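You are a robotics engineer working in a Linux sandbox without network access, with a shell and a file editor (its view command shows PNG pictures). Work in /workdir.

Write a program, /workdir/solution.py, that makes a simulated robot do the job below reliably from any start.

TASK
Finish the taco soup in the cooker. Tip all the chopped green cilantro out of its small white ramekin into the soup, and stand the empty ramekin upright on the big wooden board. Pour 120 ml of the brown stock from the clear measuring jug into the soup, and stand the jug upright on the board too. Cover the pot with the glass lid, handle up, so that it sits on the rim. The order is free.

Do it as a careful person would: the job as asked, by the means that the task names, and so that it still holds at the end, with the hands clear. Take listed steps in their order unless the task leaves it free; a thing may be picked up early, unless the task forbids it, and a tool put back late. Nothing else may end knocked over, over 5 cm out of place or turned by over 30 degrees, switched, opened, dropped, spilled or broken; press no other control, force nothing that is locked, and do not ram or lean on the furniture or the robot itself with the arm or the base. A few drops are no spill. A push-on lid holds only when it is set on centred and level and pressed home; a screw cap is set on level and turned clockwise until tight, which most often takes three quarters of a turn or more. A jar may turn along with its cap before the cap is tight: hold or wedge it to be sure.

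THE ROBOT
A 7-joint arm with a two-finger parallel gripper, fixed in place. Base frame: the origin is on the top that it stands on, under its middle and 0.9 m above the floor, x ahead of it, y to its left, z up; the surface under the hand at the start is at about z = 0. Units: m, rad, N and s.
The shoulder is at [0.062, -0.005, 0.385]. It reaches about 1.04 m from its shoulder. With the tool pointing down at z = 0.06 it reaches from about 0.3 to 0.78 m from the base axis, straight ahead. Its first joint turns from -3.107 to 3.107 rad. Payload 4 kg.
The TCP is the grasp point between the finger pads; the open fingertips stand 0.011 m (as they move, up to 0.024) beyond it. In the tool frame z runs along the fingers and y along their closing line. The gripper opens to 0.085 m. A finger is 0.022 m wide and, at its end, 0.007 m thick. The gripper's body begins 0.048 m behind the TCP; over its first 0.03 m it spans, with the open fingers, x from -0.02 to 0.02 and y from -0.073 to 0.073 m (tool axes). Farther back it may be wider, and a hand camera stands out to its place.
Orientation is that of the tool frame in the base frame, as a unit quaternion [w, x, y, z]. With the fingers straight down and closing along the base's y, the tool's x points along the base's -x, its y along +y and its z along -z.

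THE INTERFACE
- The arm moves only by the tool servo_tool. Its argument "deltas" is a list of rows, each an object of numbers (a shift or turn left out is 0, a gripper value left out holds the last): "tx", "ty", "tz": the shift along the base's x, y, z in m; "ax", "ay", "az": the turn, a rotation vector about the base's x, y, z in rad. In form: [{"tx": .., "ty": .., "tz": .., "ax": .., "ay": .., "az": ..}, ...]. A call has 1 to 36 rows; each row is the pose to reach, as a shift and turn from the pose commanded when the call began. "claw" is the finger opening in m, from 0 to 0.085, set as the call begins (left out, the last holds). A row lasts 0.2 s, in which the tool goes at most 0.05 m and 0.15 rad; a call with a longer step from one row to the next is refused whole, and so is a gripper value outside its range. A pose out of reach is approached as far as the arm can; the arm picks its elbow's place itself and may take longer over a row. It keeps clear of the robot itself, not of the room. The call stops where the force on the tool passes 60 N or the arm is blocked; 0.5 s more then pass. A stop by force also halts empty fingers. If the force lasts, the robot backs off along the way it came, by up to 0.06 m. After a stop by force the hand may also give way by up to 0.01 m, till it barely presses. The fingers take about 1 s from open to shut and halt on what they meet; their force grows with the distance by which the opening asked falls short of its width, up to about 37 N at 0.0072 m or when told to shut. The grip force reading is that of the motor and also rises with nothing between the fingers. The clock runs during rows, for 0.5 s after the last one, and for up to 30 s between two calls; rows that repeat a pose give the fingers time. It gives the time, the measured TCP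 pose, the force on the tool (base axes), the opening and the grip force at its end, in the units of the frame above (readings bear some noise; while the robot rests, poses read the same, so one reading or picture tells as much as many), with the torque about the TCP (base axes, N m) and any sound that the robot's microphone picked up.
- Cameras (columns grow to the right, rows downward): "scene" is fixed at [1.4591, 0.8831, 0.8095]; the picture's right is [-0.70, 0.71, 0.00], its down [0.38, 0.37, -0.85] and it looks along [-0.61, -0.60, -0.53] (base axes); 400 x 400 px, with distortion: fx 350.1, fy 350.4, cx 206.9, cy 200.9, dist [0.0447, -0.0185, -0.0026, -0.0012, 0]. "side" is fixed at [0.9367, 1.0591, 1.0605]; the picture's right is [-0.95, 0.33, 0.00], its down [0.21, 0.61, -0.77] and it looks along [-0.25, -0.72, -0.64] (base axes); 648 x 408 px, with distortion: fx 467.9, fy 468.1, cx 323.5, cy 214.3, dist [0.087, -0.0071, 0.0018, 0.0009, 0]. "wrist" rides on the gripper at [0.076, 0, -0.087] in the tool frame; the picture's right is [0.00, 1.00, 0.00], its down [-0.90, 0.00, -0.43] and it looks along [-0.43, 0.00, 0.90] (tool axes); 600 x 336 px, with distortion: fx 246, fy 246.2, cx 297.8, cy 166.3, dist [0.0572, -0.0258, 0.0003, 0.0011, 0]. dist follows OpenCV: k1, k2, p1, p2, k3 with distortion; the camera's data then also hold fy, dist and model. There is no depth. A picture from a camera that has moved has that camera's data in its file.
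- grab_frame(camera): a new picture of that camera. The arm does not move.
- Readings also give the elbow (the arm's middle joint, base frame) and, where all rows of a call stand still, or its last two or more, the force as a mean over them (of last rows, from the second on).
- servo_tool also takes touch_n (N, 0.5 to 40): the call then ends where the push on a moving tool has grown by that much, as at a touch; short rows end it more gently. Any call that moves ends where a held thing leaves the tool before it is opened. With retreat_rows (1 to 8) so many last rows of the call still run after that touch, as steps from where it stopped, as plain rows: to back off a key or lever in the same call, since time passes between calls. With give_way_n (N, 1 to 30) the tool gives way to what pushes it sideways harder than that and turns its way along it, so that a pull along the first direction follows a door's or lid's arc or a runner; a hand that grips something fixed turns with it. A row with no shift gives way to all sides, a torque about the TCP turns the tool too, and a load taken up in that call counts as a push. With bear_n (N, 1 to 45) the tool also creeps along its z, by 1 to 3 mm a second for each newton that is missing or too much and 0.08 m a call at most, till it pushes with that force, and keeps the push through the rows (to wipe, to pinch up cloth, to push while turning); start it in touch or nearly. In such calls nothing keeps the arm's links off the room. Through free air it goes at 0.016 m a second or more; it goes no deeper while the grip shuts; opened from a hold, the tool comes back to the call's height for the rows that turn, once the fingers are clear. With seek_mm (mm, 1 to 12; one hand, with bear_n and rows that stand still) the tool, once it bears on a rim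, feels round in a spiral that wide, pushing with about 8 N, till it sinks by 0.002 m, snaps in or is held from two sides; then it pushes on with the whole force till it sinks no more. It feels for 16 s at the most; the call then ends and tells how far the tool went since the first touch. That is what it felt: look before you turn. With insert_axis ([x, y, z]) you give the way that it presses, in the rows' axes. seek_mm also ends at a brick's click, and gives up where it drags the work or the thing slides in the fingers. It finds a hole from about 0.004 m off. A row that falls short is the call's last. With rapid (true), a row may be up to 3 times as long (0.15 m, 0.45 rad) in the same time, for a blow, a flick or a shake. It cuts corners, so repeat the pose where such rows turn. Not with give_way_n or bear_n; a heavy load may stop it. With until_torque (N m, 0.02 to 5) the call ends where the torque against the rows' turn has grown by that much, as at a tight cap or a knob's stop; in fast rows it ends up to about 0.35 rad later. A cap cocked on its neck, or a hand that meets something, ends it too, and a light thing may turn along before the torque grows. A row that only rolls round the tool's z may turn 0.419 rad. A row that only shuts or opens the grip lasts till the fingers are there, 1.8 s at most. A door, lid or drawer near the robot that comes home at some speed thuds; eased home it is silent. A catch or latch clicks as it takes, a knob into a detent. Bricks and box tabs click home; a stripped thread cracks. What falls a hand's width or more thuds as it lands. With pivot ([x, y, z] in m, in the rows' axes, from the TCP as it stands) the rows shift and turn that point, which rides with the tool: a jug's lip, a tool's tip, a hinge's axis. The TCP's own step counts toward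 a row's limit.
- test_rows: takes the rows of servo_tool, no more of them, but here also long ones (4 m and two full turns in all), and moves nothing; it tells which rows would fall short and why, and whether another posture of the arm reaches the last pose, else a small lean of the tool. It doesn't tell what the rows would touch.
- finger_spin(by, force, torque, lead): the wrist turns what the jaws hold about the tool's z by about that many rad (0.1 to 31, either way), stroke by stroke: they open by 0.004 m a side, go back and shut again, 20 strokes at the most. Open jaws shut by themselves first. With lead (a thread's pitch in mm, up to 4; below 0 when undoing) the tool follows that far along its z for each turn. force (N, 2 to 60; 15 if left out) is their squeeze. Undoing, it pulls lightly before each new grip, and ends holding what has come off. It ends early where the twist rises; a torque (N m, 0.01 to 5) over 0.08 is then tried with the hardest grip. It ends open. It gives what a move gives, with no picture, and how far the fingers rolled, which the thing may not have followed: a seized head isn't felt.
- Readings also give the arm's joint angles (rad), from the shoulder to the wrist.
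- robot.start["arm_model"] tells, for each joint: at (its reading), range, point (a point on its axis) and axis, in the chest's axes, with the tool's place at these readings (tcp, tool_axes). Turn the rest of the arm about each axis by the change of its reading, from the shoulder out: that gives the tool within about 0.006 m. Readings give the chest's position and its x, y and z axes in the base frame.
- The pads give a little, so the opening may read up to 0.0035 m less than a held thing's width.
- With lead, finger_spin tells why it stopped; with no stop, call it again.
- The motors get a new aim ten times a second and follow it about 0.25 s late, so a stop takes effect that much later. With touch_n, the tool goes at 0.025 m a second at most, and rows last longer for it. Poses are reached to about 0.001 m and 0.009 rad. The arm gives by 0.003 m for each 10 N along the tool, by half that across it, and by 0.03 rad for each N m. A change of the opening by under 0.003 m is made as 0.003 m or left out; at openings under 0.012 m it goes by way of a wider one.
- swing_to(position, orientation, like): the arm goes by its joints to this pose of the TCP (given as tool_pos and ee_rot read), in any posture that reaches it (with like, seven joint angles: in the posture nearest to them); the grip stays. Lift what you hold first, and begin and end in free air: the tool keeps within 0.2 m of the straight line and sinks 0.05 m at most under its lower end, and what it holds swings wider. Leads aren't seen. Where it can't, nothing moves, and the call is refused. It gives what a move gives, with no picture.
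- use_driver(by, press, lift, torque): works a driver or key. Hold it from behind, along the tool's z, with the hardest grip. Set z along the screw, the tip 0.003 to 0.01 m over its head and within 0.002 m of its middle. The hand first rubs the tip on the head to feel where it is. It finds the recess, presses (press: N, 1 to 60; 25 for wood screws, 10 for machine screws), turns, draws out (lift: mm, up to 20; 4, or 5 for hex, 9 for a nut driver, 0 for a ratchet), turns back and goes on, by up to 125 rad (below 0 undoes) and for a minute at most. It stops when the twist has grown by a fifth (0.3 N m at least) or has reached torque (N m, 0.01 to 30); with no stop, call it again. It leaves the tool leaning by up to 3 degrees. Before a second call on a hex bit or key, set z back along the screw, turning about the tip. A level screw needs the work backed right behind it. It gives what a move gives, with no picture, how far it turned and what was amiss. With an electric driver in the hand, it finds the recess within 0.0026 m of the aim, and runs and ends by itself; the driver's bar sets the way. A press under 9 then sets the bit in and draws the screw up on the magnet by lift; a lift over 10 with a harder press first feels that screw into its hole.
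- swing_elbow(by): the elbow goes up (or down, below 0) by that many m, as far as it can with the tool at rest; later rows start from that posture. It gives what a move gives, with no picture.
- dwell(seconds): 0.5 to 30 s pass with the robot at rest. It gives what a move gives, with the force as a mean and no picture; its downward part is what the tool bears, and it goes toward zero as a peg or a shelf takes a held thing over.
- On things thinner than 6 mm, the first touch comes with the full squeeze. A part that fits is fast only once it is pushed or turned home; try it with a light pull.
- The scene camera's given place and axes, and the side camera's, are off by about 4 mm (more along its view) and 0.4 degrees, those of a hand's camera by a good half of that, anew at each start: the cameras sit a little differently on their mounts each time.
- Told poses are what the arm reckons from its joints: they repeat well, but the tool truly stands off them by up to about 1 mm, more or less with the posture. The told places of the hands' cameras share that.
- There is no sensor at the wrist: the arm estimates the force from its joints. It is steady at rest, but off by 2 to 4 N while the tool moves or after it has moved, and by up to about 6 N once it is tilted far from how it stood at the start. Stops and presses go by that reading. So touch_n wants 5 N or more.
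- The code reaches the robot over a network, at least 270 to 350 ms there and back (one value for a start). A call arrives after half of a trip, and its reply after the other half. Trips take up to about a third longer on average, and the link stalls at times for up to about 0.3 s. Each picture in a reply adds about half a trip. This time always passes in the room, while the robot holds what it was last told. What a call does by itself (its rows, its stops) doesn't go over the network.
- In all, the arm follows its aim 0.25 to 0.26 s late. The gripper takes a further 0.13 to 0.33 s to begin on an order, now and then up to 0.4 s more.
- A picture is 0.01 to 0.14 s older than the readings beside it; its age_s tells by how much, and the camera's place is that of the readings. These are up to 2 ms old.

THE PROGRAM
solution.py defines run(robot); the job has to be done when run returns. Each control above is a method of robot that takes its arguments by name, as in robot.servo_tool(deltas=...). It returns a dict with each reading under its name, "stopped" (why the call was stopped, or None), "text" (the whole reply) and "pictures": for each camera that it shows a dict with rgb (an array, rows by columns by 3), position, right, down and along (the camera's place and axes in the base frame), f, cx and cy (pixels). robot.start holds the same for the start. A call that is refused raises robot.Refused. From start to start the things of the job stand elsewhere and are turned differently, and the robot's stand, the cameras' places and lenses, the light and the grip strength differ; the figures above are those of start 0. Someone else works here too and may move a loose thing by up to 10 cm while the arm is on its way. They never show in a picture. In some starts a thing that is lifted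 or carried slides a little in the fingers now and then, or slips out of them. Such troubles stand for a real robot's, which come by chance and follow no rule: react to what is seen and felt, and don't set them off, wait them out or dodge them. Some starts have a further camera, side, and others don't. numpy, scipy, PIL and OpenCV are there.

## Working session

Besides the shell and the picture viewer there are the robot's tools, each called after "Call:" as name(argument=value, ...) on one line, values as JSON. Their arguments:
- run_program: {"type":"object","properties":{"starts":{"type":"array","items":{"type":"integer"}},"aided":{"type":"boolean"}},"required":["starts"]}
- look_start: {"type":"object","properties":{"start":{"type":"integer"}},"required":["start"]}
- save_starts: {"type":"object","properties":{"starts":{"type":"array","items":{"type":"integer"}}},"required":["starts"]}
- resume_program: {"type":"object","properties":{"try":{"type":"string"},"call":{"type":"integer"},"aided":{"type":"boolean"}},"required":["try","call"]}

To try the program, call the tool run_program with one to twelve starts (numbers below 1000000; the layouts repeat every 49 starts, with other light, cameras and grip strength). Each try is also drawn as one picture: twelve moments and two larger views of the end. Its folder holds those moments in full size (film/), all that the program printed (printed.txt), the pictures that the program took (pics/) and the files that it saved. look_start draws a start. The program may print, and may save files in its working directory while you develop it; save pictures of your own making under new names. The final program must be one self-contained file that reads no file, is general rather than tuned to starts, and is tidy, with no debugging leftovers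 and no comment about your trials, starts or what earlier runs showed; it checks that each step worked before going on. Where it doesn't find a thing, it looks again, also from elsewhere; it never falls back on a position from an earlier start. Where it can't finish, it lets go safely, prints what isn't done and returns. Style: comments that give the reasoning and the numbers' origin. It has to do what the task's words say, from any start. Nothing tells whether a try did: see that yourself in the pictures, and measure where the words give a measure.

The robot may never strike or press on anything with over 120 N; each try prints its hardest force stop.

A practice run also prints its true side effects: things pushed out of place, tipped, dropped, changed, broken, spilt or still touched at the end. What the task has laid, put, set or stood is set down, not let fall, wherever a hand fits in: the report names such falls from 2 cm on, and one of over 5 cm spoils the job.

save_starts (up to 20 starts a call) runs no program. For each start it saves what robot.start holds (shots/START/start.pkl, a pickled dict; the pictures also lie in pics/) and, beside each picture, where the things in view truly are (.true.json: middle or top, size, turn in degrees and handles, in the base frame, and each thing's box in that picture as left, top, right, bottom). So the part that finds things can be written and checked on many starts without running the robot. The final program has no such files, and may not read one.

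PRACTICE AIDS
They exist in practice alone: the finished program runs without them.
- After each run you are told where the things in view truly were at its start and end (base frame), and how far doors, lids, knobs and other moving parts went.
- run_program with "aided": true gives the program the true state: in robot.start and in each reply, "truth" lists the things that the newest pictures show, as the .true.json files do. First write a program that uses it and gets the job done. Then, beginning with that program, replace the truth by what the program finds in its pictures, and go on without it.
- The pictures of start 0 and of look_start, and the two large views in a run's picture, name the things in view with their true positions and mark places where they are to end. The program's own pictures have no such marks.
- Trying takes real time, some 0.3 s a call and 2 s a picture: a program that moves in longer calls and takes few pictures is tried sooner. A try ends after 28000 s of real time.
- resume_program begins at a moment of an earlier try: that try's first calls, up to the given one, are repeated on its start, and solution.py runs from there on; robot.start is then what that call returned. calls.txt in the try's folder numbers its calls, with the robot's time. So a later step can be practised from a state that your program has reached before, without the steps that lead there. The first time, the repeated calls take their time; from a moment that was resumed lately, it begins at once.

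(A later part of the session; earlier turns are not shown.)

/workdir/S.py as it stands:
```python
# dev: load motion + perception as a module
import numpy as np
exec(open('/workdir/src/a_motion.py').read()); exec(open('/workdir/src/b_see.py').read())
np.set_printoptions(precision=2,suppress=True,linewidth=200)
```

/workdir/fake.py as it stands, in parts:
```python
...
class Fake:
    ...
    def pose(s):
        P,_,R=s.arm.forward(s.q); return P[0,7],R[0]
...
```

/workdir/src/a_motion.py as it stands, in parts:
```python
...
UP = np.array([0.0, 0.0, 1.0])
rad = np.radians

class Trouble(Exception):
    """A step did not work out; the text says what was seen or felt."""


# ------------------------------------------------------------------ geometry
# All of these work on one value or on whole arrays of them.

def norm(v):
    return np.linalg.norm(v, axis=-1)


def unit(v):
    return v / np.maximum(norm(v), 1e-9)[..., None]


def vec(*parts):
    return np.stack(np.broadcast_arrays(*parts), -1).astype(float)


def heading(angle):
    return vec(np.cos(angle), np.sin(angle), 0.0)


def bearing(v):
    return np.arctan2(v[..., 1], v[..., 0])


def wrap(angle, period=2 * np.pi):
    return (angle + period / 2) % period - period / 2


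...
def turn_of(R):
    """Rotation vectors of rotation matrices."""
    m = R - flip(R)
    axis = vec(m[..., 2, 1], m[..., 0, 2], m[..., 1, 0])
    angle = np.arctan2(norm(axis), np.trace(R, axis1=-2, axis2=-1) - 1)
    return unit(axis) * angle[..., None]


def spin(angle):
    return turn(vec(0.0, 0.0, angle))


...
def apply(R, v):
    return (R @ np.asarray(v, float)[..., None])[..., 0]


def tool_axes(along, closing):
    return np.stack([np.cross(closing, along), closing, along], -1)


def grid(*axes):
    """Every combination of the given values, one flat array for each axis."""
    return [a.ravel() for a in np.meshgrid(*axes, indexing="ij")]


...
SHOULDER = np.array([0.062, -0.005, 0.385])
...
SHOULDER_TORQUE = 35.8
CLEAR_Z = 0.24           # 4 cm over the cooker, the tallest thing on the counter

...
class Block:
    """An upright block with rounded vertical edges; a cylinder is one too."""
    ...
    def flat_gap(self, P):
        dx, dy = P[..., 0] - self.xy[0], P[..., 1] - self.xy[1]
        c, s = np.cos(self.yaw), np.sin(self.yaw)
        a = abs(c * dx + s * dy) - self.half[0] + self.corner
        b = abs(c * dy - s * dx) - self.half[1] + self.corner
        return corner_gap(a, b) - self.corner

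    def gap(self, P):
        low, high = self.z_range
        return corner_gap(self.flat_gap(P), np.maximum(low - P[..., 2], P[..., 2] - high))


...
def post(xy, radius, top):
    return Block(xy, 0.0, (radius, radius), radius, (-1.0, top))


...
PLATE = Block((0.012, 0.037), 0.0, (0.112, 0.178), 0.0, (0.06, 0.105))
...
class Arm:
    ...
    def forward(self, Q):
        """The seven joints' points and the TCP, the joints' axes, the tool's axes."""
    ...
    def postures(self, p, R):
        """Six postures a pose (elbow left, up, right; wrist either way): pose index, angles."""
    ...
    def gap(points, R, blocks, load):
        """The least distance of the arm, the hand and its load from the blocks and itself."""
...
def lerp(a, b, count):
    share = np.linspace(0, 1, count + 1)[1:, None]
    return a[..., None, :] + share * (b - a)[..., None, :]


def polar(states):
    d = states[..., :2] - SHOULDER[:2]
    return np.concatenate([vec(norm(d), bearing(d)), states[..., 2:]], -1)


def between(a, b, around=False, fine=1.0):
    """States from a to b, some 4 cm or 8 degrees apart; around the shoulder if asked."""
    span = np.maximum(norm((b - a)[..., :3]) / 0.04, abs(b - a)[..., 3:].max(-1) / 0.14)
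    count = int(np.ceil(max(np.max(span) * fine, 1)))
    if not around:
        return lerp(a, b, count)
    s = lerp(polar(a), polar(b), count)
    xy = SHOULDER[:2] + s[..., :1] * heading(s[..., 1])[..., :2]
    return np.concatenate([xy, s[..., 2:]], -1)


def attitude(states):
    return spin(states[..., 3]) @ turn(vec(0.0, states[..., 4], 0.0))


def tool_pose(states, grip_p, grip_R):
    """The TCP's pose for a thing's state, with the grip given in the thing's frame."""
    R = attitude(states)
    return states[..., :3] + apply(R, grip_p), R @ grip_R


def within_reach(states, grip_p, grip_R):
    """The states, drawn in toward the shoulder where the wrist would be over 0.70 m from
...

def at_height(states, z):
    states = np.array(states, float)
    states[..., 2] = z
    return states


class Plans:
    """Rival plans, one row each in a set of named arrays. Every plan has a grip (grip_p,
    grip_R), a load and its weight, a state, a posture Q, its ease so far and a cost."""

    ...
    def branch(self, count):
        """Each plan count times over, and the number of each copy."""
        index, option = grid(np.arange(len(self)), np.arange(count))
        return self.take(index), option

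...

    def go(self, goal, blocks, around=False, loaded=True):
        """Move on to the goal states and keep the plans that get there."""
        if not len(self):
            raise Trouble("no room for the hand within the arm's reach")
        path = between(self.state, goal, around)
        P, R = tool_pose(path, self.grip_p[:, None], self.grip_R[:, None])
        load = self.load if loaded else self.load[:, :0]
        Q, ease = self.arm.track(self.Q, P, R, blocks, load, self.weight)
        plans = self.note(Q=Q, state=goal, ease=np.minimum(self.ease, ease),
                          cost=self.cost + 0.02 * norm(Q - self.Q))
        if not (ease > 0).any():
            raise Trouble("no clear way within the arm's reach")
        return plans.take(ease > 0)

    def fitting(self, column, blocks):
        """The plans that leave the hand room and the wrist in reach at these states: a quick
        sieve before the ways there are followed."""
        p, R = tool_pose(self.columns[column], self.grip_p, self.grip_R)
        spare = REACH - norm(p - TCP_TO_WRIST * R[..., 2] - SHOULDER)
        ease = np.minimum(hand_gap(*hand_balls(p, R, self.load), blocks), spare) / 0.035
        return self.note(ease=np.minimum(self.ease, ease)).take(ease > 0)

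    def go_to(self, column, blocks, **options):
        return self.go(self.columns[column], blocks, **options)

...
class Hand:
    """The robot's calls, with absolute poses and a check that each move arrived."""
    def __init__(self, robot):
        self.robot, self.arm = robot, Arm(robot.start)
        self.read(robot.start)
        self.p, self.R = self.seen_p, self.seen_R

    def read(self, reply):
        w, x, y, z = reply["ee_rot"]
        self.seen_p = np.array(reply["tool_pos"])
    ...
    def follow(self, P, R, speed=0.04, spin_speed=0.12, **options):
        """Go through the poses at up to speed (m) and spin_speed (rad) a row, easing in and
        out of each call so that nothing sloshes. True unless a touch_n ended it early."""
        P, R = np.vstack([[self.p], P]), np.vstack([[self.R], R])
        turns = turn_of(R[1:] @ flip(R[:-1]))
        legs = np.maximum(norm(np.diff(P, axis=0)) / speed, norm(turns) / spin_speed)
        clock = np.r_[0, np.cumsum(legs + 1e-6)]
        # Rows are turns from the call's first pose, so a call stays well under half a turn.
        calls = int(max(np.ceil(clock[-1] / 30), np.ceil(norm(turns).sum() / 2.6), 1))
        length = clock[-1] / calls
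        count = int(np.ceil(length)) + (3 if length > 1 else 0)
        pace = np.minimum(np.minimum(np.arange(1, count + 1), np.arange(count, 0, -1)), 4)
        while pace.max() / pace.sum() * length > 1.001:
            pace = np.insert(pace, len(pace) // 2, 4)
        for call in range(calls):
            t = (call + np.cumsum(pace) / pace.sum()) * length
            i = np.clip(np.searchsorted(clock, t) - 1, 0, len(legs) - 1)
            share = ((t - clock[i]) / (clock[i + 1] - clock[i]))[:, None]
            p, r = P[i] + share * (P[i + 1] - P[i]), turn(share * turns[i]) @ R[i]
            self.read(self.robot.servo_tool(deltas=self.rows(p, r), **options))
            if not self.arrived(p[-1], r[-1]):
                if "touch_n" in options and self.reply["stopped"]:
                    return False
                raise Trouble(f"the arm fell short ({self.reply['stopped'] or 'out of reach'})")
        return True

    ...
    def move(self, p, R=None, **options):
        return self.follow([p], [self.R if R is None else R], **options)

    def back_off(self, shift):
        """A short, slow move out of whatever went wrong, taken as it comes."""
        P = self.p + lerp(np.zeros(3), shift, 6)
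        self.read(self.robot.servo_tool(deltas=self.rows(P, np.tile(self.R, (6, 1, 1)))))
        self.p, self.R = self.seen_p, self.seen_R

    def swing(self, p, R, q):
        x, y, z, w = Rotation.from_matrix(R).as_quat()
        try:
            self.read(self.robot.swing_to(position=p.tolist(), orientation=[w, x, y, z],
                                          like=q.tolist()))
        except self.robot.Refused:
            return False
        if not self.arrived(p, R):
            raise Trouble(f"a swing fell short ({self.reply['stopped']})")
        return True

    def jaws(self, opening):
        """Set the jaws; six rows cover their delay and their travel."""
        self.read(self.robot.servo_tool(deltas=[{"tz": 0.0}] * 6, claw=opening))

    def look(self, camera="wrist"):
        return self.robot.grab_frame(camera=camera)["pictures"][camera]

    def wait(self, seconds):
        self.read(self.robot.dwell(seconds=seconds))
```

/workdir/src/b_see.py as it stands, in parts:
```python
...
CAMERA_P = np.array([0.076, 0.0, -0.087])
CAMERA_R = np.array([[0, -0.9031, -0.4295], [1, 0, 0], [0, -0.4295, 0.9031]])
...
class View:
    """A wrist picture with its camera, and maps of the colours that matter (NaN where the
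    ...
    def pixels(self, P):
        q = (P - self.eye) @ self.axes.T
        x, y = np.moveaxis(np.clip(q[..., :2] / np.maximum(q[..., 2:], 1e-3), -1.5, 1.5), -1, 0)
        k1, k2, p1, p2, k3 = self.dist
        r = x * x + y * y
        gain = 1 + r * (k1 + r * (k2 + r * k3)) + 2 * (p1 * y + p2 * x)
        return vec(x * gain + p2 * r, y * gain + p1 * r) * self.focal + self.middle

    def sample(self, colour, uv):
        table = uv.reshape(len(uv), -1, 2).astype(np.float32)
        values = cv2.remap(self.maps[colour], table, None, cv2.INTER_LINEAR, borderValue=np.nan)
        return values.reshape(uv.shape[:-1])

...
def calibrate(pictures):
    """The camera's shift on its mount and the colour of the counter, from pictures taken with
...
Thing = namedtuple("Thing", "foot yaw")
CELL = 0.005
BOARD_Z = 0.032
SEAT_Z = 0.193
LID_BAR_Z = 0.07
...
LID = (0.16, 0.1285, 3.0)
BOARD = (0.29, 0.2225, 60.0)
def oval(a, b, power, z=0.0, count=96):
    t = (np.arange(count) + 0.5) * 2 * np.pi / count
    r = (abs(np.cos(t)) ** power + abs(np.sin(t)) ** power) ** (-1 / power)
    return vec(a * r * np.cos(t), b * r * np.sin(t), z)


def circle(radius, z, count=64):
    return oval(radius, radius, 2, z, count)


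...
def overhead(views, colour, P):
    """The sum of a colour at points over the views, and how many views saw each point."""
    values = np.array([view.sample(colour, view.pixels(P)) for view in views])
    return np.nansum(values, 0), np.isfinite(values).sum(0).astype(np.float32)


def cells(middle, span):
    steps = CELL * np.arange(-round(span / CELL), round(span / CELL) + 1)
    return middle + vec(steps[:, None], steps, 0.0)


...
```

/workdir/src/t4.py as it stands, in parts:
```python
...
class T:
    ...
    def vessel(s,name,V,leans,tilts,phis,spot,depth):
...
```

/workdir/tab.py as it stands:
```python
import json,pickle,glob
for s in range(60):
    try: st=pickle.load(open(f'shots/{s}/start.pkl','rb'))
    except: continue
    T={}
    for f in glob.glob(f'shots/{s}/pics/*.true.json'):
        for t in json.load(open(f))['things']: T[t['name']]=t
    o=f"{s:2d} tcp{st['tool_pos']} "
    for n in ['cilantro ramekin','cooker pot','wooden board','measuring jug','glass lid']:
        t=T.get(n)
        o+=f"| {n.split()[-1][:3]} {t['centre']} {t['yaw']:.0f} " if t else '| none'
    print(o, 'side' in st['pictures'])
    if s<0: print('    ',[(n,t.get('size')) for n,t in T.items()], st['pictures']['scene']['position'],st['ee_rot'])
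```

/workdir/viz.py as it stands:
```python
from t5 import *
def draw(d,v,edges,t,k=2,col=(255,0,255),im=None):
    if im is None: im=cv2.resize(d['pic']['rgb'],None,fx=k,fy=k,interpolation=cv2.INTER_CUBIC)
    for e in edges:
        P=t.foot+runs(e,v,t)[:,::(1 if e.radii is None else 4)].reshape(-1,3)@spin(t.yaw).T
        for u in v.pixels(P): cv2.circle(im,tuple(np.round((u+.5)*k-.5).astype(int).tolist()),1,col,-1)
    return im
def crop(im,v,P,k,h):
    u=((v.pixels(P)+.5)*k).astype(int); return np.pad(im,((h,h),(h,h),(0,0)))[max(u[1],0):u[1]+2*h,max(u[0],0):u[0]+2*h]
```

```bash
cd /workdir && cp src/c_job.py src/c_job_old.py && cp src/a_motion.py src/a_motion_old.py
python3 - <<'E'
s=open('src/a_motion.py').read()
# paths are always polar
a=s.index("def between("); b=s.index("def attitude(")
s=s[:a]+'''def between(a, b, fine=1.0):
    """States from a to b, some 4 cm or 8 degrees apart, on an arc around the shoulder."""
    span = np.maximum(norm((b - a)[..., :3]) / 0.04, abs(b - a)[..., 3:].max(-1) / 0.14)
    s = lerp(polar(a), polar(b), int(np.ceil(max(np.max(span) * fine, 1))))
    xy = SHOULDER[:2] + s[..., :1] * heading(s[..., 1])[..., :2]
    return np.concatenate([xy, s[..., 2:]], -1)


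'''+s[b:]
s=s.replace("def go(self, goal, blocks, around=False, loaded=True):","def go(self, goal, blocks, loaded=True):").replace("between(self.state, goal, around)","between(self.state, goal)")
s=s.replace('''class Trouble(Exception):
    """A step did not work out; the text says what was seen or felt."""
''','''class Trouble(Exception):
    """A step did not work out; the text says what was seen or felt."""


class NoWay(Trouble):
    """No plan is within the arm's means; nothing has moved."""
''')
s=s.replace('raise Trouble("no room for','raise NoWay("no room for').replace('raise Trouble("no clear way','raise NoWay("no clear way')
s=s.replace("CLEAR_Z = 0.24           # 4 cm over the cooker, the tallest thing on the counter","CLEAR_Z = 0.25           # 5 cm over the cooker, more than a thing can slide in the fingers")
s=s.replace('''def at_height(states, z):
    states = np.array(states, float)
    states[..., 2] = z
    return states
''','''def at_height(states, z):
    states = np.array(states, float)
    states[..., 2] = z
    return states


def raised(states, by):
    return at_height(states, states[..., 2] + by)
''')
s=s.replace('''        self.p, self.R = self.seen_p, self.seen_R

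    def read''','''        self.p, self.R = self.seen_p, self.seen_R
        self.trail = []      # the poses passed, for finding the way back with a load

    def read''')
s=s.replace('''            if not self.arrived(p[-1], r[-1]):
''','''            there = self.arrived(p[-1], r[-1])
            last = np.argmin(norm(p - self.p) + 0.1 * norm(turn_of(r @ self.R.T)))
            self.trail += list(zip(p, r))[:last]
            if not there:
''')
s=s.replace('''    def swing(self, p, R, q):
        x, y, z, w''','''    def swing(self, p, R, q, blocks):
        """Go by the joints, if the way is clear of the room, which the robot does not check."""
        points, _, axes = self.arm.forward(lerp(self.q, q, 16))
        if self.arm.gap(points, axes, blocks, np.zeros((16, 0, 4))).min() < 0:
            return False
        x, y, z, w''')
open('src/a_motion.py','w').write(s)
E
cat > src/c_job.py <<'E'


# -------------------------------------------------------------------- grips

OPEN = 0.085
TIP = 0.024              # how far the shut fingers stand out beyond the TCP
FINGER = 0.011           # half a finger's width
SWING_Z = 0.45           # swings sink by 5 cm and turn the hand: start and end them high
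STANDOFF = 0.06          # the last look is taken this far above the grip
FEEL = 0.045             # the last of the way down goes by touch, as a load may have slid
# For each thing: its weight in N as the arm feels it, the opening to come in with, and the
# widths that the jaws read while they hold it.
WEIGHT = {"ramekin": 2.0, "jug": 5.0, "lid": 8.2}
OPENING = {"ramekin": 0.03, "jug": 0.026, "lid": 0.028}
WIDTHS = {"ramekin": (0.003, 0.019), "jug": (0.002, 0.014), "lid": (0.008, 0.022)}


class Vessel:
    """A round, open thing that is too wide for the jaws and is pinched by its wall."""

    def __init__(self, height, wall, foot, taper, depth, spread):
        self.height, self.wall, self.foot = height, wall, foot
        self.taper, self.depth = taper, depth
        rings = np.vstack([circle(spread - 0.006, -0.008, 12), circle(foot - 0.006, 0.008 - height, 10)])
        self.balls = np.c_[rings - [wall, 0, 0], np.full(len(rings), 0.008)]

    def grips(self, around, lean):
        """Pinches at an angle around the rim from the lip, the tool leaning along the wall with
        its camera on top. The pads lie flat on the tapering wall and go in as deep as the rim
        clears the knuckles; their part below the rim is centred on the wall's curve."""
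        out = heading(around)
        rise = UP * np.cos(self.taper) + out * np.sin(self.taper)
        ahead = np.cross(UP, out) * np.where(lean < 0, -1, 1)[:, None]
        c, s = np.cos(lean)[:, None], abs(np.sin(lean))[:, None]
        sunk = np.minimum(0.017 * c - 0.015 * s, self.depth - TIP * c - FINGER * s)
        front, back = TIP * s + FINGER * c, (sunk * s + FINGER) / c
        radius = self.wall - (front + back) ** 2 / (16 * self.wall)
        p = out * radius - [self.wall, 0, 0] - rise * sunk - ahead * (front - back) / 2
        return p, tool_axes(ahead * s - rise * c, np.cross(ahead, rise))

    def standing(self, foot, yaw):
        lip = foot + self.wall * heading(yaw) + self.height * UP
        return vec(*np.moveaxis(lip, -1, 0), yaw, 0.0)

    def foot_of(self, state):
        return state[:3] - self.wall * heading(state[3]) - self.height * UP

    def tipping(self, over, tilt, lowest):
        """The states on the way to a tilt. The lip comes down as the foot comes up, to keep
        the fall short, but no farther than a lowest height."""
        states = []
        for t in np.linspace(0, tilt, 7)[1:]:
            drop = self.height * np.cos(t) + (self.wall - self.foot) * np.sin(t)
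            states.append(at_height(over, np.maximum(CLEAR_Z + drop, lowest)) + [0, 0, 0, 0, t])
        return states


JUG = Vessel(height=0.145, wall=0.0585, foot=0.047, taper=rad(4.5), depth=0.042, spread=0.07)
RAMEKIN = Vessel(height=0.046, wall=0.042, foot=0.04, taper=rad(2.5), depth=0.028, spread=0.045)
LID_BALLS = np.c_[oval(0.152, 0.12, 3.0, 0.008, 20), np.full(20, 0.008)]
LID_CARRY_Z = CLEAR_Z + 0.02      # an end of the lid dips when it turns in the fingers


def lid_grips(toward, lean):
    """Grips across the middle of the bar, the tool leaning any way with its camera on top,
    as deep as leaves 3 mm between the lower finger and the glass, 36 mm under the bar."""
    along = heading(toward) * np.sin(lean)[:, None] - UP * np.cos(lean)[:, None]
    R = tool_axes(along, unit(np.cross(along, [1.0, 0, 0])))
    R = R * np.where((R[:, :, 0] * heading(toward)).sum(1) < 0, -1, 1)[:, None, None] ** [1, 1, 0]
    sunk = (0.033 - abs(R[:, 2, :2]) @ [FINGER, 0.021]) / np.cos(lean) - TIP
    return LID_BAR_Z * UP + along * sunk[:, None], R


def camera_grips(elevation, distance):
    """Tool poses, in a frame at the point looked at, that aim the camera at it along +x.
    Past 90 degrees of elevation the camera looks back, from under the hand."""
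    c, s = np.cos(elevation), np.sin(elevation)
    along = vec(c, 0.0, -s)
    R = np.stack([vec(0 * c, -1.0, 0.0), vec(-s, 0.0, -c), along], -1) @ CAMERA_R.T
    return -along * np.asarray(distance)[..., None] - apply(R, CAMERA_P), R


# ------------------------------------------------------------------ planning

class Planner:
    """Plans whole errands before anything is lifted, so that a load never waits for a plan."""

    def __init__(self, hand):
        self.hand, self.things = hand, {}

    def blocks(self, *but):
        """What stands about, as blocks, except for the named things."""
        found = []
        for name, (p, yaw) in self.things.items():
            if name in but:
                continue
            if name == "pot":      # body, side handles, control panel with its dial
                found += [Block(p, yaw, (0.195, 0.165), 0.11, (-1, 0.2)),
                          Block(p, yaw, (0.228, 0.06), 0.02, (0.12, 0.2)),
                          Block(p, yaw, (0.09, 0.195), 0.02, (-1, 0.14))]
            elif name == "jug":    # body and handle
                found += [post(p, 0.068, p[2] + 0.145),
                          post(p - 0.085 * heading(yaw), 0.02, p[2] + 0.145)]
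            elif name == "ramekin":
                found.append(post(p, 0.045, p[2] + 0.046))
            elif name == "lid":    # glass and handle
                found += [Block(p, yaw, LID[:2], 0.09, (-1, p[2] + 0.03)),
                          Block(p, yaw, (0.058, 0.012), 0.01, (-1, p[2] + 0.081))]
        return found

    def start_plans(self, goal, grip, cost, balls=np.zeros((0, 4)), **columns):
        """Plans that begin with a swing to high above their goal, in each posture there. With
        the wrist bent backward, the ways to other postures are long; that costs extra."""
        grip_p, grip_R = grip
        tcp_z = tool_pose(goal, *grip)[0][:, 2]
        high = within_reach(raised(goal, np.maximum(SWING_Z - tcp_z, 0)), *grip)
        load = np.concatenate([(balls[:, :3] - grip_p[:, None]) @ grip_R,
                               np.tile(balls[:, 3:], (len(goal), 1, 1))], 2)
        index, Q = self.hand.arm.postures(*tool_pose(high, *grip))
        plans = Plans(self.hand.arm, grip_p=grip_p, grip_R=grip_R, load=load, state=high,
                      high=high, cost=cost, ease=np.ones(len(goal)), weight=np.zeros(len(goal)),
                      **columns).take(index)
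        plans = plans.note(Q=Q, first=Q, origin=np.arange(len(Q)),
                           cost=plans.cost + 0.03 * norm(Q - self.hand.q) + 0.3 * (Q[:, 5] < 0))
        return plans.go_to("high", self.blocks(), loaded=False)

    def vessel_picks(self, name, vessel, yaws, arounds, leans, balls):
        yaw, around, lean = grid(yaws, rad(arounds), rad(np.r_[leans, -np.array(leans)]))
        low = vessel.standing(self.things[name].foot, yaw)
        return self.picks(low, raised(low, STANDOFF), vessel.grips(around, lean), 0.5 * lean ** 2, balls)

    def lid_picks(self, leans):
        lid = self.things["lid"]
        toward, lean = grid(rad(np.arange(7.5, 360, 15)), rad(leans))
        grip = lid_grips(toward, lean)
        low = np.tile(np.r_[lid.foot, lid.yaw, 0], (len(lean), 1))
        back = apply(spin(lid.yaw), grip[1][:, :, 2]) * STANDOFF / np.cos(lean)[:, None]
        return self.picks(low, low - vec(*back.T, 0, 0), grip, lean ** 2, LID_BALLS)

    def picks(self, low, near, grip, cost, balls):
        """Plans for grips at the states low, by way of the standoffs near."""
        top = within_reach(raised(near, 0.12), *grip)
        return self.start_plans(top, grip, cost, balls, low=low, near=near, top=top,
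                                kind=np.arange(len(low)))

    def plan_reach(self, plans, name):
        for column in ("top", "near", "low"):
            plans = plans.go_to(column, self.blocks(name), loaded=False)
        return plans

    def plan_lift(self, plans, name, carry_z):
        """Straight up to the carrying height. A thing that reaches in under the robot's plate
        is first slid out from there."""
        blocks = self.blocks(name)
        plans, option = plans.branch(6)
        way = unit(plans.state[:, :2] - SHOULDER[:2]) * 0.03 * option[:, None]
        out = plans.state + vec(*way.T, 0.004, 0.0, 0.0)
        up = within_reach(at_height(out, carry_z), plans.grip_p, plans.grip_R)
        passing = raised(out, np.minimum(PLATE.z_range[0], carry_z - out[:, 2]))
        plans = plans.note(out=out, passing=passing, up=up, cost=plans.cost + 4 * norm(way),
                           weight=np.full(len(out), WEIGHT[name]))
        plans = plans.fitting("passing", []).best(len(plans), each="origin")
        for column in ("out", "passing", "up"):
            plans = plans.go_to(column, blocks, loaded=False)
        return plans

    def plan_tip(self, plans, name, vessel, tilt, lowest):
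        """Carry the lip over the middle of the soup, heading any way, and tip."""
        blocks, pot = self.blocks(name), self.things["pot"].foot
        plans, option = plans.best(400).branch(15)
        twist = rad(30) * (option - 7)
        over = vec(pot[0], pot[1], CLEAR_Z + vessel.height, plans.state[:, 3] + twist, 0.0)
        plans = plans.note(over=over, cost=plans.cost + 0.08 * abs(twist)).go(over, blocks)
        plans = plans.note(upright=plans.Q)
        for k in range(6):
            plans = plans.go(vessel.tipping(plans.over, tilt, lowest)[k], blocks)
        return plans.note(Q=plans.upright, state=plans.over)

    def plan_stand(self, plans, name, vessel, spots, costs):
        """Carry it to one of the spots on the board, turned any way, and lower it."""
        blocks = self.blocks(name)
        plans = plans.best(36, each="kind" if len(set(plans.kind)) > 18 else None)
        plans, option = plans.branch(len(spots) * 13)
        spot, twist = option // 13, rad(30) * (option % 13 - 6)
        down = vessel.standing(spots[spot], plans.state[:, 3] + twist)
        above = within_reach(at_height(down, CLEAR_Z + vessel.height), plans.grip_p, plans.grip_R)
        plans = plans.note(down=down, above=above, cost=plans.cost + costs[spot] + 0.08 * abs(twist))
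        plans = plans.fitting("down", blocks).best(1200).go_to("above", blocks)
        return plans.go(raised(plans.down, FEEL), blocks).go_to("down", blocks)

    def plan_cover(self, plans, carry_z):
        """Carry the lid over the pot, either end first, and lower it to the seat."""
        pot, blocks = self.things["pot"], self.blocks("lid")
        plans, option = plans.best(400).branch(3)
        twist = wrap(pot.yaw - plans.state[:, 3], np.pi) + np.pi * (option - 1)
        down = vec(pot.foot[0], pot.foot[1], SEAT_Z, plans.state[:, 3] + twist, 0.0)
        plans = plans.note(down=down, above=at_height(down, carry_z), cost=plans.cost + 0.15 * abs(twist))
        return plans.go_to("above", blocks, loaded=carry_z > CLEAR_Z).go_to("down", blocks, loaded=False)

    def plan_draw(self, plans, name, ways, costs):
        """Draw a thing over the counter by one of the ways, without lifting it."""
        board = self.things["board"]
        blocks = self.blocks(name) + [Block(*board, BOARD[:2], 0.0, (-1, BOARD_Z))]
        plans, option = plans.branch(len(ways))
        plans = plans.note(down=plans.state + vec(*ways[option].T, 0, 0), cost=plans.cost + costs[option])
        return plans.go_to("down", blocks)
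E
cat > src/d_cook.py <<'E'


# ---------------------------------------------------------------------- the job

BASE = SHOULDER * [1, 1, 0]
DOSE = 120.0             # ml
HERB_TILT = rad(160)
HERB_Z = 0.33
# Close views: the height aimed at, and elevations (degrees) and distances, best first.
CLOSE = {"pot": (0.19, [(90, 0.36), (78, 0.36), (102, 0.36), (65, 0.36), (115, 0.36)]),
         "lid": (0.04, [(85, 0.33), (72, 0.33), (60, 0.33)]),
         "jug": (0.06, [(88, 0.3), (76, 0.3), (65, 0.3)]),
         "ramekin": (0.04, [(85, 0.28), (72, 0.28), (60, 0.28)])}
WIDE = [(85, 0.55), (72, 0.55), (60, 0.55)]


class Cook(Planner):
    def __init__(self, robot):
        super().__init__(Hand(robot))
        self.held, self.mount = None, ()
        self.grip = self.state = None

    # .................................................................... moving

    def rise(self):
        """Take the empty hand up to where it may swing."""
        hand = self.hand
        if hand.p[2] < SWING_Z - 0.01:
            hand.move(within_reach(np.r_[hand.p[:2], SWING_Z, 0, 0], np.zeros(3), hand.R)[:3])

    def enter(self, plans):
        """Swing to the start of the best plan that the robot accepts. Failing that, go by way
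        of the plain posture, hand down and elbow up, and turn that toward the goal."""
        hand = self.hand
        self.rise()
        plans = plans.best(8, each="origin")
        for azimuth in (None, hand.q[0], (hand.q[0] + plans.first[0, 0]) / 2, plans.first[0, 0]):
            if azimuth is not None:
                q = np.array([azimuth, 0.2, 0.0, 1.2, 0.0, 1.74, hand.q[6]])
                points, _, axes = hand.arm.forward(q[None])
                hand.swing(points[0, 7], axes[0], q, self.blocks())
            for i in range(len(plans)):
                plan = plans.take([i])
                self.grip, self.state = (plan.grip_p[0], plan.grip_R[0]), plan.high[0]
                if hand.swing(*tool_pose(self.state, *self.grip), plan.first[0], self.blocks()):
                    return plan.note(Q=hand.q[None], state=plan.high, ease=np.ones(1), weight=np.zeros(1))
        raise Trouble("the arm finds no way to the starting posture")

    def carry(self, *goals, **options):
        """Move the gripped thing (or its stand-in, with the hand empty) through the goals."""
        ends = [self.state, *goals]
        path = np.vstack([between(a, b, fine=2) for a, b in zip(ends, ends[1:])])
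        self.state = goals[-1]
        arrived = self.hand.follow(*tool_pose(path, *self.grip), **options)
        if self.held and not self.holding():
            raise Trouble(f"the {self.held} has left the fingers")
        return arrived

    def holding(self):
        low, high = WIDTHS[self.held]
        return low < self.hand.width < high

    def take(self, name, picks, errand):
        """Go for the best of the picks that the errand (a function that takes plans further)
        can be run with, look once more from the standoff, and grip."""
        plan = self.enter(errand(self.plan_reach(picks, name)))
        plan = errand(self.plan_reach(plan, name)).best(1)      # from the posture it really has
        self.carry(plan.top[0], plan.near[0])
        moved = self.last_look(name)
        self.carry(plan.near[0] + moved, claw=OPENING[name])
        self.hand.jaws(OPENING[name])
        if not self.carry(plan.low[0] + moved, touch_n=12):
            raise Trouble(f"the fingers met the {name} on the way in")
        self.hand.jaws(0.0)
        self.held, self.hand.trail = name, []
        if not self.holding():
            raise Trouble(f"the jaws shut to {self.hand.width:.3f} m, which is not the {name}")
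        return plan

    def lift_off(self, plan):
        """Lift by a centimetre, from where a poor grip does no harm."""
        if norm((plan.out - plan.low)[0, :2]) > 0:
            self.carry(plan.out[0], speed=0.015)
        self.hand.trail = [(self.hand.p, self.hand.R)]
        self.carry(raised(plan.out[0], 0.008), speed=0.005)

    def let_go(self):
        """Open, and draw the fingers off the wall upward, or off the bar along themselves."""
        hand, name, self.held = self.hand, self.held, None
        hand.jaws(OPENING[name])
        hand.back_off(STANDOFF * (hand.R[:, 2] / hand.R[2, 2] if name == "lid" else UP))

    def set_down(self, plan, *by_way_of):
        down = plan.down[0]
        self.carry(*by_way_of, raised(down, min(FEEL, (by_way_of[-1] - down)[2])))
        self.carry(raised(down, -0.004), touch_n=8)
        self.let_go()

    def recover(self):
        """After trouble: take what is still held back the way it came, set it down, and get
        the hand clear."""
        hand = self.hand
        if not self.held:
            hand.back_off(STANDOFF * UP)
            return
        if self.holding() and hand.trail:
            p, R = hand.trail[0]
            way = [pose for pose in hand.trail[::-1] if pose[0][2] > p[2] + FEEL]
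            if way:
                hand.follow(*zip(*way), speed=0.03)
            hand.move(p - 0.004 * UP, R, touch_n=8)
        self.let_go()

    # ................................................................... looking

    def aim(self, target, views, yaws=None):
        """A picture of a point, with open jaws, from the first view (elevation in degrees,
        distance) that the arm manages with ease; from any side unless headings are given."""
        if yaws is None:
            yaws = bearing(target - SHOULDER) + rad(np.arange(-180, 180, 15))
        yaw, rank = grid(yaws, np.arange(len(views)))
        elevation, distance = np.array(views)[rank].T
        goal = vec(*target, yaw, 0.0)
        plans = self.start_plans(goal, camera_grips(rad(elevation), distance), 0.3 * rank, view=goal)
        plan = self.enter(plans.go_to("view", self.blocks(), loaded=False))
        if self.hand.width < OPEN - 0.002:
            self.hand.jaws(OPEN)
        self.carry(plan.view[0])
        return self.hand.look()

    def look_at(self, *where):
        return View(self.aim(*where), *self.mount)

    def free_spots(self, name):
        """Places on bare wood with room for a vessel, and a cost for each: the less room and the
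        farther from the middle of the arm's range, the more."""
        view = self.look_at(self.things["board"].foot, WIDE)
        board, _ = self.things["board"], _ = self.find_board(view)
        P = cells(board.foot + BOARD_Z * UP, 0.38)
        total, seen = overhead(self.overview + [view], "brown", P)
        fresh = view.sample("brown", view.pixels(P))
        wood = np.where(np.isfinite(fresh), fresh, total / np.maximum(seen, 1)) > 0.5
        bare = ndimage.binary_closing(wood, np.ones((3, 3)))      # crumbs do not count
        bare |= norm(P - self.things[name].foot) < 0.075
        bare &= Block(*board, BOARD[:2], 0.0, None).flat_gap(P) < 0
        room = ndimage.distance_transform_edt(bare) * CELL
        for block in self.blocks(name) + [PLATE]:
            room = np.minimum(room, block.flat_gap(P) - 0.015)
        P, room = P[::2, ::2][room[::2, ::2] > 0.055], room[::2, ::2][room[::2, ::2] > 0.055]
        if not len(P):
            raise Trouble("no free place on the board")
        far = abs(norm(P - BASE) - 0.55)
        cost = 15 * np.maximum(0.085 - room, 0) + 0.5 * far + 6 * np.maximum(far - 0.28, 0)
        if name == "ramekin" and not self.on_board("jug"):      # leave a good place for the jug
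            cost += (cost + 45 * np.maximum(0.145 - norm(P[:, None] - P), 0)).min(1)
        left, keep = np.argsort(cost), []
        while len(left) and len(keep) < 30:
            keep.append(left[0])
            left = left[norm(P[left] - P[left[0]]) > 0.025]
        return P[keep], cost[keep] - cost.min()

    def on_board(self, name):
        return Block(*self.things["board"], BOARD[:2], 0.0, None).flat_gap(self.things[name].foot) < -0.04

    # ..................................................................... steps

    def draw_nearer(self, name, picks, footprint):
        """Draw a thing that is too far out for a sound grip over bare counter toward the robot."""
        foot, yaw = self.things[name]
        reach, swerve = grid([0.6, 0.64, 0.68], rad(np.arange(-15, 16, 5)))
        ways = BASE + reach[:, None] * heading(bearing(foot - BASE) + swerve) - foot
        view = self.look_at(foot + ways.mean(0), WIDE)
        swept = foot + lerp(0 * ways, ways, 8)[:, :, None] + footprint @ spin(yaw).T
        clutter = 1 - np.nan_to_num(view.sample("pale", view.pixels(swept)), nan=0.7)
        costs = 20 * clutter.mean((1, 2)) + norm(ways)
        best = np.argsort(costs)[:6]
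        plan = self.take(name, picks(), lambda p: self.plan_draw(p, name, ways[best], costs[best]))
        self.carry(raised(plan.down[0], 0.002), speed=0.015)
        self.carry(raised(plan.down[0], -0.002), touch_n=8)
        self.let_go()
        self.things[name] = Thing(foot + (plan.down - plan.low)[0, :3], yaw)

    def tip_and_stand(self, name, vessel, picks, spots, tilt, lowest, tip):
        """Take a vessel, tip it over the soup (unless the tilt is 0), and stand it on the board."""
        def errand(plans):
            plans = self.plan_lift(plans, name, CLEAR_Z + vessel.height)
            if tilt:
                plans = self.plan_tip(plans, name, vessel, tilt, lowest)
            return self.plan_stand(plans, name, vessel, *spots)

        plan = self.take(name, picks, errand)
        self.lift_off(plan)
        way = [plan.passing[0], plan.up[0]]
        if tilt:
            self.carry(*way, plan.over[0])
            trail, states = list(self.hand.trail), vessel.tipping(plan.over[0], tilt, lowest)
            tip(states)
            self.carry(*states[-2::-1], plan.over[0])
            self.hand.trail, way = trail, []
        self.set_down(plan, *way, plan.above[0])
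        yaw = self.things[name].yaw + plan.down[0, 3] - plan.low[0, 3]
        self.things[name] = Thing(vessel.foot_of(plan.down[0]), yaw)

    def shake_out(self, states):
        self.carry(*states, spin_speed=0.1)
        self.carry(*[states[-1] + k * np.array([0, 0, 0.02, 0, -0.1]) for k in (1, 0, 1, 0)], speed=0.048, spin_speed=0.145)

    def pour(self, states):
        """Briskly up to where the stock nears the lip, then slowly, and wait for it to stop."""
        self.carry(*states[:-1], spin_speed=0.1)
        self.carry(states[-1], spin_speed=0.018)
        self.hand.wait(1.5)

    def move_lid(self, leans):
        carry_z = LID_CARRY_Z if self.things["lid"].foot[2] < 0.1 else SEAT_Z + 0.02
        plan = self.take("lid", self.lid_picks(leans),
                         lambda plans: self.plan_cover(self.plan_lift(plans, "lid", carry_z), carry_z))
        self.lift_off(plan)
        self.set_down(plan, plan.passing[0], plan.up[0], plan.above[0])
        self.things["lid"] = Thing(plan.down[0, :3], plan.down[0, 3])
E
cat > src/exp1.py <<'E'

import pickle,time,json
np.set_printoptions(precision=3,suppress=True,linewidth=170)
NAMES={'pot':'cooker pot','jug':'measuring jug','ramekin':'cilantro ramekin','lid':'glass lid','board':'wooden board'}
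def from_truth(name,t):
    a=rad(t['yaw']); c=np.array([*t['centre'][:2],t['foot_top_z'][0]])
    if name=='jug': return Thing(c-0.0155*heading(a),a+np.pi)
    if name=='pot': c[2]=0
    if name=='lid' and c[2]>0.15: c[2]=SEAT_Z
    return Thing(c,a)
def log(*a): print(*a,file=open('log.txt','a'))
def jug_balls(off): return np.vstack([JUG.balls]+[[[*(0.098*heading(np.pi+s*off))[:2]-[JUG.wall,0],z,0.012] for z in(-.02,-.06,-.105)] for s in(1,-1)])
class Spy:
    """records pictures and the held thing's true place in the hand"""
    def __init__(s,robot,cook): s.r=robot; s.c=cook; s.start=robot.start; s.Refused=robot.Refused; s.T={t['name']:t for t in robot.start['truth']}; s.meta=[]; s.tag='survey'; s.rel0=None; s.fake=hasattr(type(robot),'fake')
    def see(s,g):
        for t in g.get('truth',[]): s.T[t['name']]=t
    def grab_frame(s,camera):
        g=s.r.grab_frame(camera=camera); s.see(g); h=s.c.hand
        if not s.fake:
            s.meta.append(dict(tag=s.tag,truth={n:s.T[k] for n,k in NAMES.items()},p=h.seen_p,R=h.seen_R,width=h.width,time=h.reply['time'],cam=g['pictures']['wrist']['position'],state=s.c.state,grip=s.c.grip))
            pickle.dump(s.meta,open('meta.pkl','wb'))
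        return g
    def swing_to(s,**k):
        try: return s.r.swing_to(**k)
        except s.Refused as e: log('refused',str(e)[:150],np.round(s.c.hand.q,2),np.round(k['like'],2)); raise
    def dwell(s,**k): return s.note(s.r.dwell(**k))
    def servo_tool(s,**k): return s.note(s.r.servo_tool(**k))
    def note(s,g):
        if s.fake: return g
        s.see(g); n=s.c.held
        if g['stopped'] or g.get('sound'): log('   stop',g['stopped'],g.get('sound'),g['time'])
        if n:
            t=s.T[NAMES[n]]; w,x,y,z=g['ee_rot']; R=Rotation.from_quat([x,y,z,w]).as_matrix()@s.c.grip[1].T
            rel=(np.array(t['centre'])-g['tool_pos'])@R*1000
            if s.rel0 is None: s.rel0=rel; log(' grip',n,'lean %.0f'%np.degrees(np.arccos(-s.c.grip[1][2,2])),np.round(s.c.grip[0]*1000))
            log('  t%5.1f w%.4f'%(g['time'],g['width']),np.round(rel-s.rel0),'tilt',t['tilt'],'hand %.1f'%np.degrees(np.arccos(min(R[2,2],1))),'z',t['foot_top_z'],'F',g['wrist_force'])
        else: s.rel0=None
        return g
class TCook(Cook):
    def __init__(s,robot):
        s.spy=Spy(robot,s); super().__init__(s.spy)
        for n in NAMES: s.sync(n)
    def sync(s,n):
        if not s.spy.fake or n not in s.things: s.things[n]=from_truth(n,s.spy.T[NAMES[n]])
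    def look_at(s,*a):
        p=s.aim(*a); return View(p,*s.mount)
    def survey(s):
        ps=[s.aim(BASE+0.55*heading(a),[(80,0.73)],[a]) for a in rad([-80,-40,0,40,80])]
        s.mount=calibrate(ps); s.overview=[View(p,*s.mount) for p in ps]
    def find_board(s,view): s.sync('board'); return s.things['board'],1
    def study(s,name):
        s.spy.tag=name; z,views=CLOSE[name]; s.look_at(s.things[name].foot+z*UP,views); s.sync(name)
    def last_look(s,name):
        s.spy.tag='last '+name; s.hand.look(); old=s.things[name]; s.sync(name); new=s.things[name]; d=new.foot-old.foot
        if norm(d)>0.006 or abs(wrap(new.yaw-old.yaw))>0.06: raise Trouble('moved %s %s'%(name,d))
        return np.r_[d,0,0]
    def levels(s):
        s.study('jug'); f=s.things['jug'].foot
        for tag,views in(('lev62',[(62,.27),(118,.27),(62,.33)]),('lev45',[(135,.25),(45,.25),(135,.3),(45,.3)]),('lev28',[(152,.25),(152,.3),(145,.27)])):
            s.spy.tag=tag
            try: s.look_at(f+0.05*UP,views)
            except NoWay: log('no view',tag)
    def jug_round(s,off,grip,tilt,dump=False):
        """off: pour direction from the spout; grip: its angle from the spout"""
        for k in range(5):
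            try:
                s.spy.tag='board'; spots=s.free_spots('jug'); s.study('jug'); yaw=s.things['jug'].yaw
                def picks(leans):
                    ps=[s.vessel_picks('jug',JUG,[yaw+q*rad(off)],[q*(-grip-off)],leans,jug_balls(rad(off))) for q in(1,-1)]
                    return Plans(ps[0].arm,**{c:np.concatenate([p.columns[c]+(1000*i if c in('kind','origin') else 0) for i,p in enumerate(ps)]) for c in ps[0].columns})
                def tip(states):
                    if dump:
                        s.carry(*[t+np.r_[s.dumpway,0,0] for t in [states[0]]]); s.carry(*[t+np.r_[s.dumpway,0,0] for t in states[1:]],spin_speed=.06); s.hand.wait(4); s.carry(states[-1]); return
                    s.spy.tag='over jug'; s.hand.look(); s.pour(states); s.spy.tag='tipped jug'; s.hand.look()
                try: s.tip_and_stand('jug',JUG,picks([1,12,22,30]),spots,rad(tilt),0.0,tip); return
                except NoWay as e:
                    log('draw',e); s.spy.tag='way'
                    s.draw_nearer('jug',lambda:s.vessel_picks('jug',JUG,[yaw],[-135,-115,-95,-75,-55,55,75,95,115,135],[1,15,30,42,52],jug_balls(0)),circle(0.07,0,24))
            except Trouble as e:
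                log('TROUBLE',e,s.hand.reply['text'][-200:]); s.recover()
    def dump(s):
        """empty the jug beside the pot so that the report tells what was in it"""
        for k in range(4):
            try:
                s.study('jug'); pot=s.things['pot']; yaw=s.things['jug'].yaw
                spot=s.things['board'].foot+0.15*unit(BASE-s.things['board'].foot) if norm(s.things['board'].foot-BASE)<0.7 else BASE+0.55*heading(bearing(pot.foot-BASE)+0.75)
                def errand(p):
                    p=s.plan_lift(p,'jug',CLEAR_Z+JUG.height); keep=s.blocks; B=s.blocks('jug'); s.blocks=lambda *a:B; s.things['pot']=Thing(spot,0)
                    try: return s.plan_tip(p,'jug',JUG,rad(100),0.33)
                    finally: s.things['pot']=pot; del s.blocks
                plan=s.take('jug',s.vessel_picks('jug',JUG,[yaw],[-135,-115,-95,95,115,135],[1,15,30,42],jug_balls(0)),errand)
                s.lift_off(plan); s.carry(plan.passing[0],plan.up[0],plan.over[0]); s.carry(*JUG.tipping(plan.over[0],rad(100),0.33),spin_speed=0.06); s.hand.wait(5); log('dumped'); return
            except Trouble as e:
                log('TROUBLE',e,s.hand.reply['text'][-200:]); s.recover()
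E
cat > src/run1.py <<'E'
def run(robot):
    c=TCook(robot); c.survey(); c.levels()
    key=tuple(np.round(robot.start['tool_pos'],3))
    off,grip,tilt=SETUP[min(SETUP,key=lambda k:norm(np.array(k)-key))]; log('setup',off,grip,tilt)
    c.jug_round(off,grip,tilt); c.levels(); c.dump()
E
python3 tab.py 2>/dev/null | sed 's/tcp//; s/, 0\.[0-9]*\]/]/g; s/ram.*| pot/pot/; s/| boa[^|]*//' | head -49 | awk '{$1=$1};1' | cut -c1-120
```

```text
0 [0.3835, 0.198] | pot [0.55, -0.15] 180 | jug [0.902, 0.358] 66 | lid [0.051, 0.385] 1 True
1 [0.2475, 0.3878] | pot [0.6, 0.5] 0 | jug [0.533, -0.038] -124 | lid [0.9, 0.02] 0 True
2 [0.3638, -0.2812] | pot [0.55, -0.15] 180 | jug [0.875, 0.362] -49 | lid [0.112, 0.347] 166 True
3 [0.3605, 0.1082] | pot [0.6, 0.5] 0 | jug [0.329, -0.064] 86 | lid [0.973, -0.038] 4 True
4 [0.448, 0.0781] | pot [0.55, -0.15] 180 | jug [0.801, 0.379] 113 | lid [0.083, 0.36] 179 True
5 [0.2451, 0.285] | pot [0.55, 0.5] 0 | jug [0.541, -0.054] -12 | lid [0.943, 0.002] 24 True
6 [0.3277, 0.2687] | pot [0.55, -0.15] 180 | jug [0.886, 0.345] -17 | lid [0.25, 0.33] 180 True
7 [0.2335, 0.3739] | pot [0.5, 0.5] 0 | jug [0.335, -0.082] -173 | lid [0.983, -0.022] 13 True
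8 [0.185, 0.3273] | pot [0.6, 0.5] 0 | jug [0.588, -0.035] -161 | lid [0.969, -0.022] 89 True
9 [0.3754, -0.0263] | pot [0.6, 0.5] 0 | jug [0.512, 0.018] -153 | lid [0.9, 0.02] 0 True
10 [0.2197, 0.305] | pot [0.6, 0.5] 0 | jug [0.646, -0.03] 78 | lid [0.918, -0.01] 6 True
11 [0.3572, 0.1193] | pot [0.6, 0.5] 0 | jug [0.392, 0.026] -118 | lid [0.9, 0.02] 0 True
12 [0.4745, 0.1766] | pot [0.55, -0.15] -180 | jug [0.794, 0.312] 34 | lid [0.082, 0.323] 170 True
13 [0.3454, -0.1499] | pot [0.55, -0.15] 180 | jug [0.926, 0.335] -24 | lid [0.25, 0.33] 180 True
14 [0.1846, 0.4285] | pot [0.55, 0.5] 0 | jug [0.495, -0.024] -15 | lid [0.907, -0.009] 99 True
15 [0.2459, 0.2849] | pot [0.65, 0.5] 0 | jug [0.464, -0.062] 114 | lid [0.974, 0.011] 4 True
16 [0.3761, -0.0152] | pot [0.55, -0.15] 180 | jug [0.872, 0.37] -75 | lid [0.06, 0.339] -158 True
17 [0.1953, 0.3218] | pot [0.6, 0.5] 0 | jug [0.547, 0.029] -60 | lid [0.988, 0.013] 177 True
18 [0.232, 0.2958] | pot [0.5, 0.5] 0 | jug [0.521, -0.008] 66 | lid [0.931, 0.018] -17 True
19 [0.2855, 0.3099] | pot [0.55, -0.15] 180 | jug [0.698, 0.301] 27 | lid [0.115, 0.346] -99 True
20 [0.3082, -0.2159] | pot [0.55, -0.15] 180 | jug [0.778, 0.39] -160 | lid [0.193, 0.341] -86 True
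21 [0.3764, 0.1965] | pot [0.6, 0.5] 0 | jug [0.398, -0.03] 43 | lid [0.782, -0.041] 176 True
22 [0.4408, 0.131] | pot [0.6, 0.5] 0 | jug [0.544, 0.004] 144 | lid [0.968, -0.008] 14 True
23 [0.3723, -0.0548] | pot [0.5, 0.5] 0 | jug [0.324, -0.027] 142 | lid [0.96, -0.009] 102 True
24 [0.4064, -0.154] | pot [0.55, -0.15] -180 | jug [0.908, 0.359] -128 | lid [0.141, 0.362] -13 True
25 [0.4229, 0.1262] | pot [0.707, 0.0] -45 | jug [0.155, -0.261] -42 | lid [0.686, -0.662] -53 True
26 [0.3447, -0.1495] | pot [0.5, -0.6] -90 | jug [-0.001, -0.251] 171 | lid [-0.018, -0.842] -1 True
27 [0.3643, -0.0931] | pot [0.65, 0.5] 0 | jug [0.522, -0.043] -164 | lid [0.933, -0.01] 5 True
28 [0.3727, 0.0557] | pot [0.55, 0.5] 0 | jug [0.34, 0.038] -20 | lid [0.896, -0.003] 88 True
29 [0.376, -0.0106] | pot [0.636, 0.071] -45 | jug [0.256, -0.224] 156 | lid [0.635, -0.637] 128 True
30 [0.3679, 0.0828] | pot [0.55, -0.15] 180 | jug [0.818, 0.354] -58 | lid [0.151, 0.358] -172 True
31 [0.2755, -0.2564] | pot [0.778, -0.07] -45 | jug [0.183, -0.21] 100 | lid [0.651, -0.622] -45 True
32 [0.3718, 0.2706] | pot [0.7, 0.5] 0 | jug [0.312, 0.044] 15 | lid [0.944, -0.009] -91 True
33 [0.4398, 0.1368] | pot [0.55, -0.15] 180 | jug [0.923, 0.319] -144 | lid [0.165, 0.321] 174 True
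34 [0.3872, 0.2479] | pot [0.636, 0.071] -45 | jug [0.209, -0.273] -157 | lid [0.603, -0.602] -21 True
35 [0.3633, 0.2814] | pot [0.55, -0.15] 180 | jug [0.756, 0.382] -147 | lid [0.134, 0.322] 176 True
36 [0.2096, 0.3122] | pot [0.55, 0.5] 0 | jug [0.401, 0.03] 72 | lid [0.871, 0.007] -176 True
37 [0.3726, 0.0494] | pot [0.55, -0.15] 180 | jug [0.727, 0.4] -84 | lid [0.127, 0.35] -172 True
38 [0.3929, 0.1662] | pot [0.55, 0.5] 0 | jug [0.571, 0.025] 164 | lid [0.925, -0.031] -10 True
39 [0.3675, 0.2764] | pot [0.55, 0.5] 0 | jug [0.325, 0.002] -127 | lid [0.916, 0.035] 1 True
40 [0.3541, -0.2934] | pot [0.55, -0.15] 180 | jug [0.895, 0.312] -70 | lid [0.101, 0.347] -150 True
41 [0.3737, -0.2279] | pot [0.55, -0.15] -180 | jug [0.932, 0.321] 72 | lid [0.145, 0.367] -177 True
42 [0.36, 0.1107] | pot [0.5, 0.5] 0 | jug [0.444, -0.033] 146 | lid [0.849, 0.014] 84 True
43 [0.3373, 0.1668] | pot [0.55, -0.15] 180 | jug [0.901, 0.331] -149 | lid [0.119, 0.32] 93 True
44 [0.2024, 0.3171] | pot [0.55, 0.5] 0 | jug [0.504, -0.035] -38 | lid [0.85, 0.02] 0 True
45 [0.3763, -0.0118] | pot [0.55, -0.15] 180 | jug [0.792, 0.394] 156 | lid [0.136, 0.338] -170 True
46 [0.3761, 0.0203] | pot [0.55, -0.15] 180 | jug [0.913, 0.343] -24 | lid [0.105, 0.363] -17 True
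47 [0.3605, 0.1071] | pot [0.778, -0.07] -45 | jug [0.126, -0.251] 143 | lid [0.589, -0.633] 143 True
48 [0.3614, 0.3413] | pot [0.65, 0.5] 0 | jug [0.356, -0.075] -167 | lid [0.793, -0.046] 179 True
```

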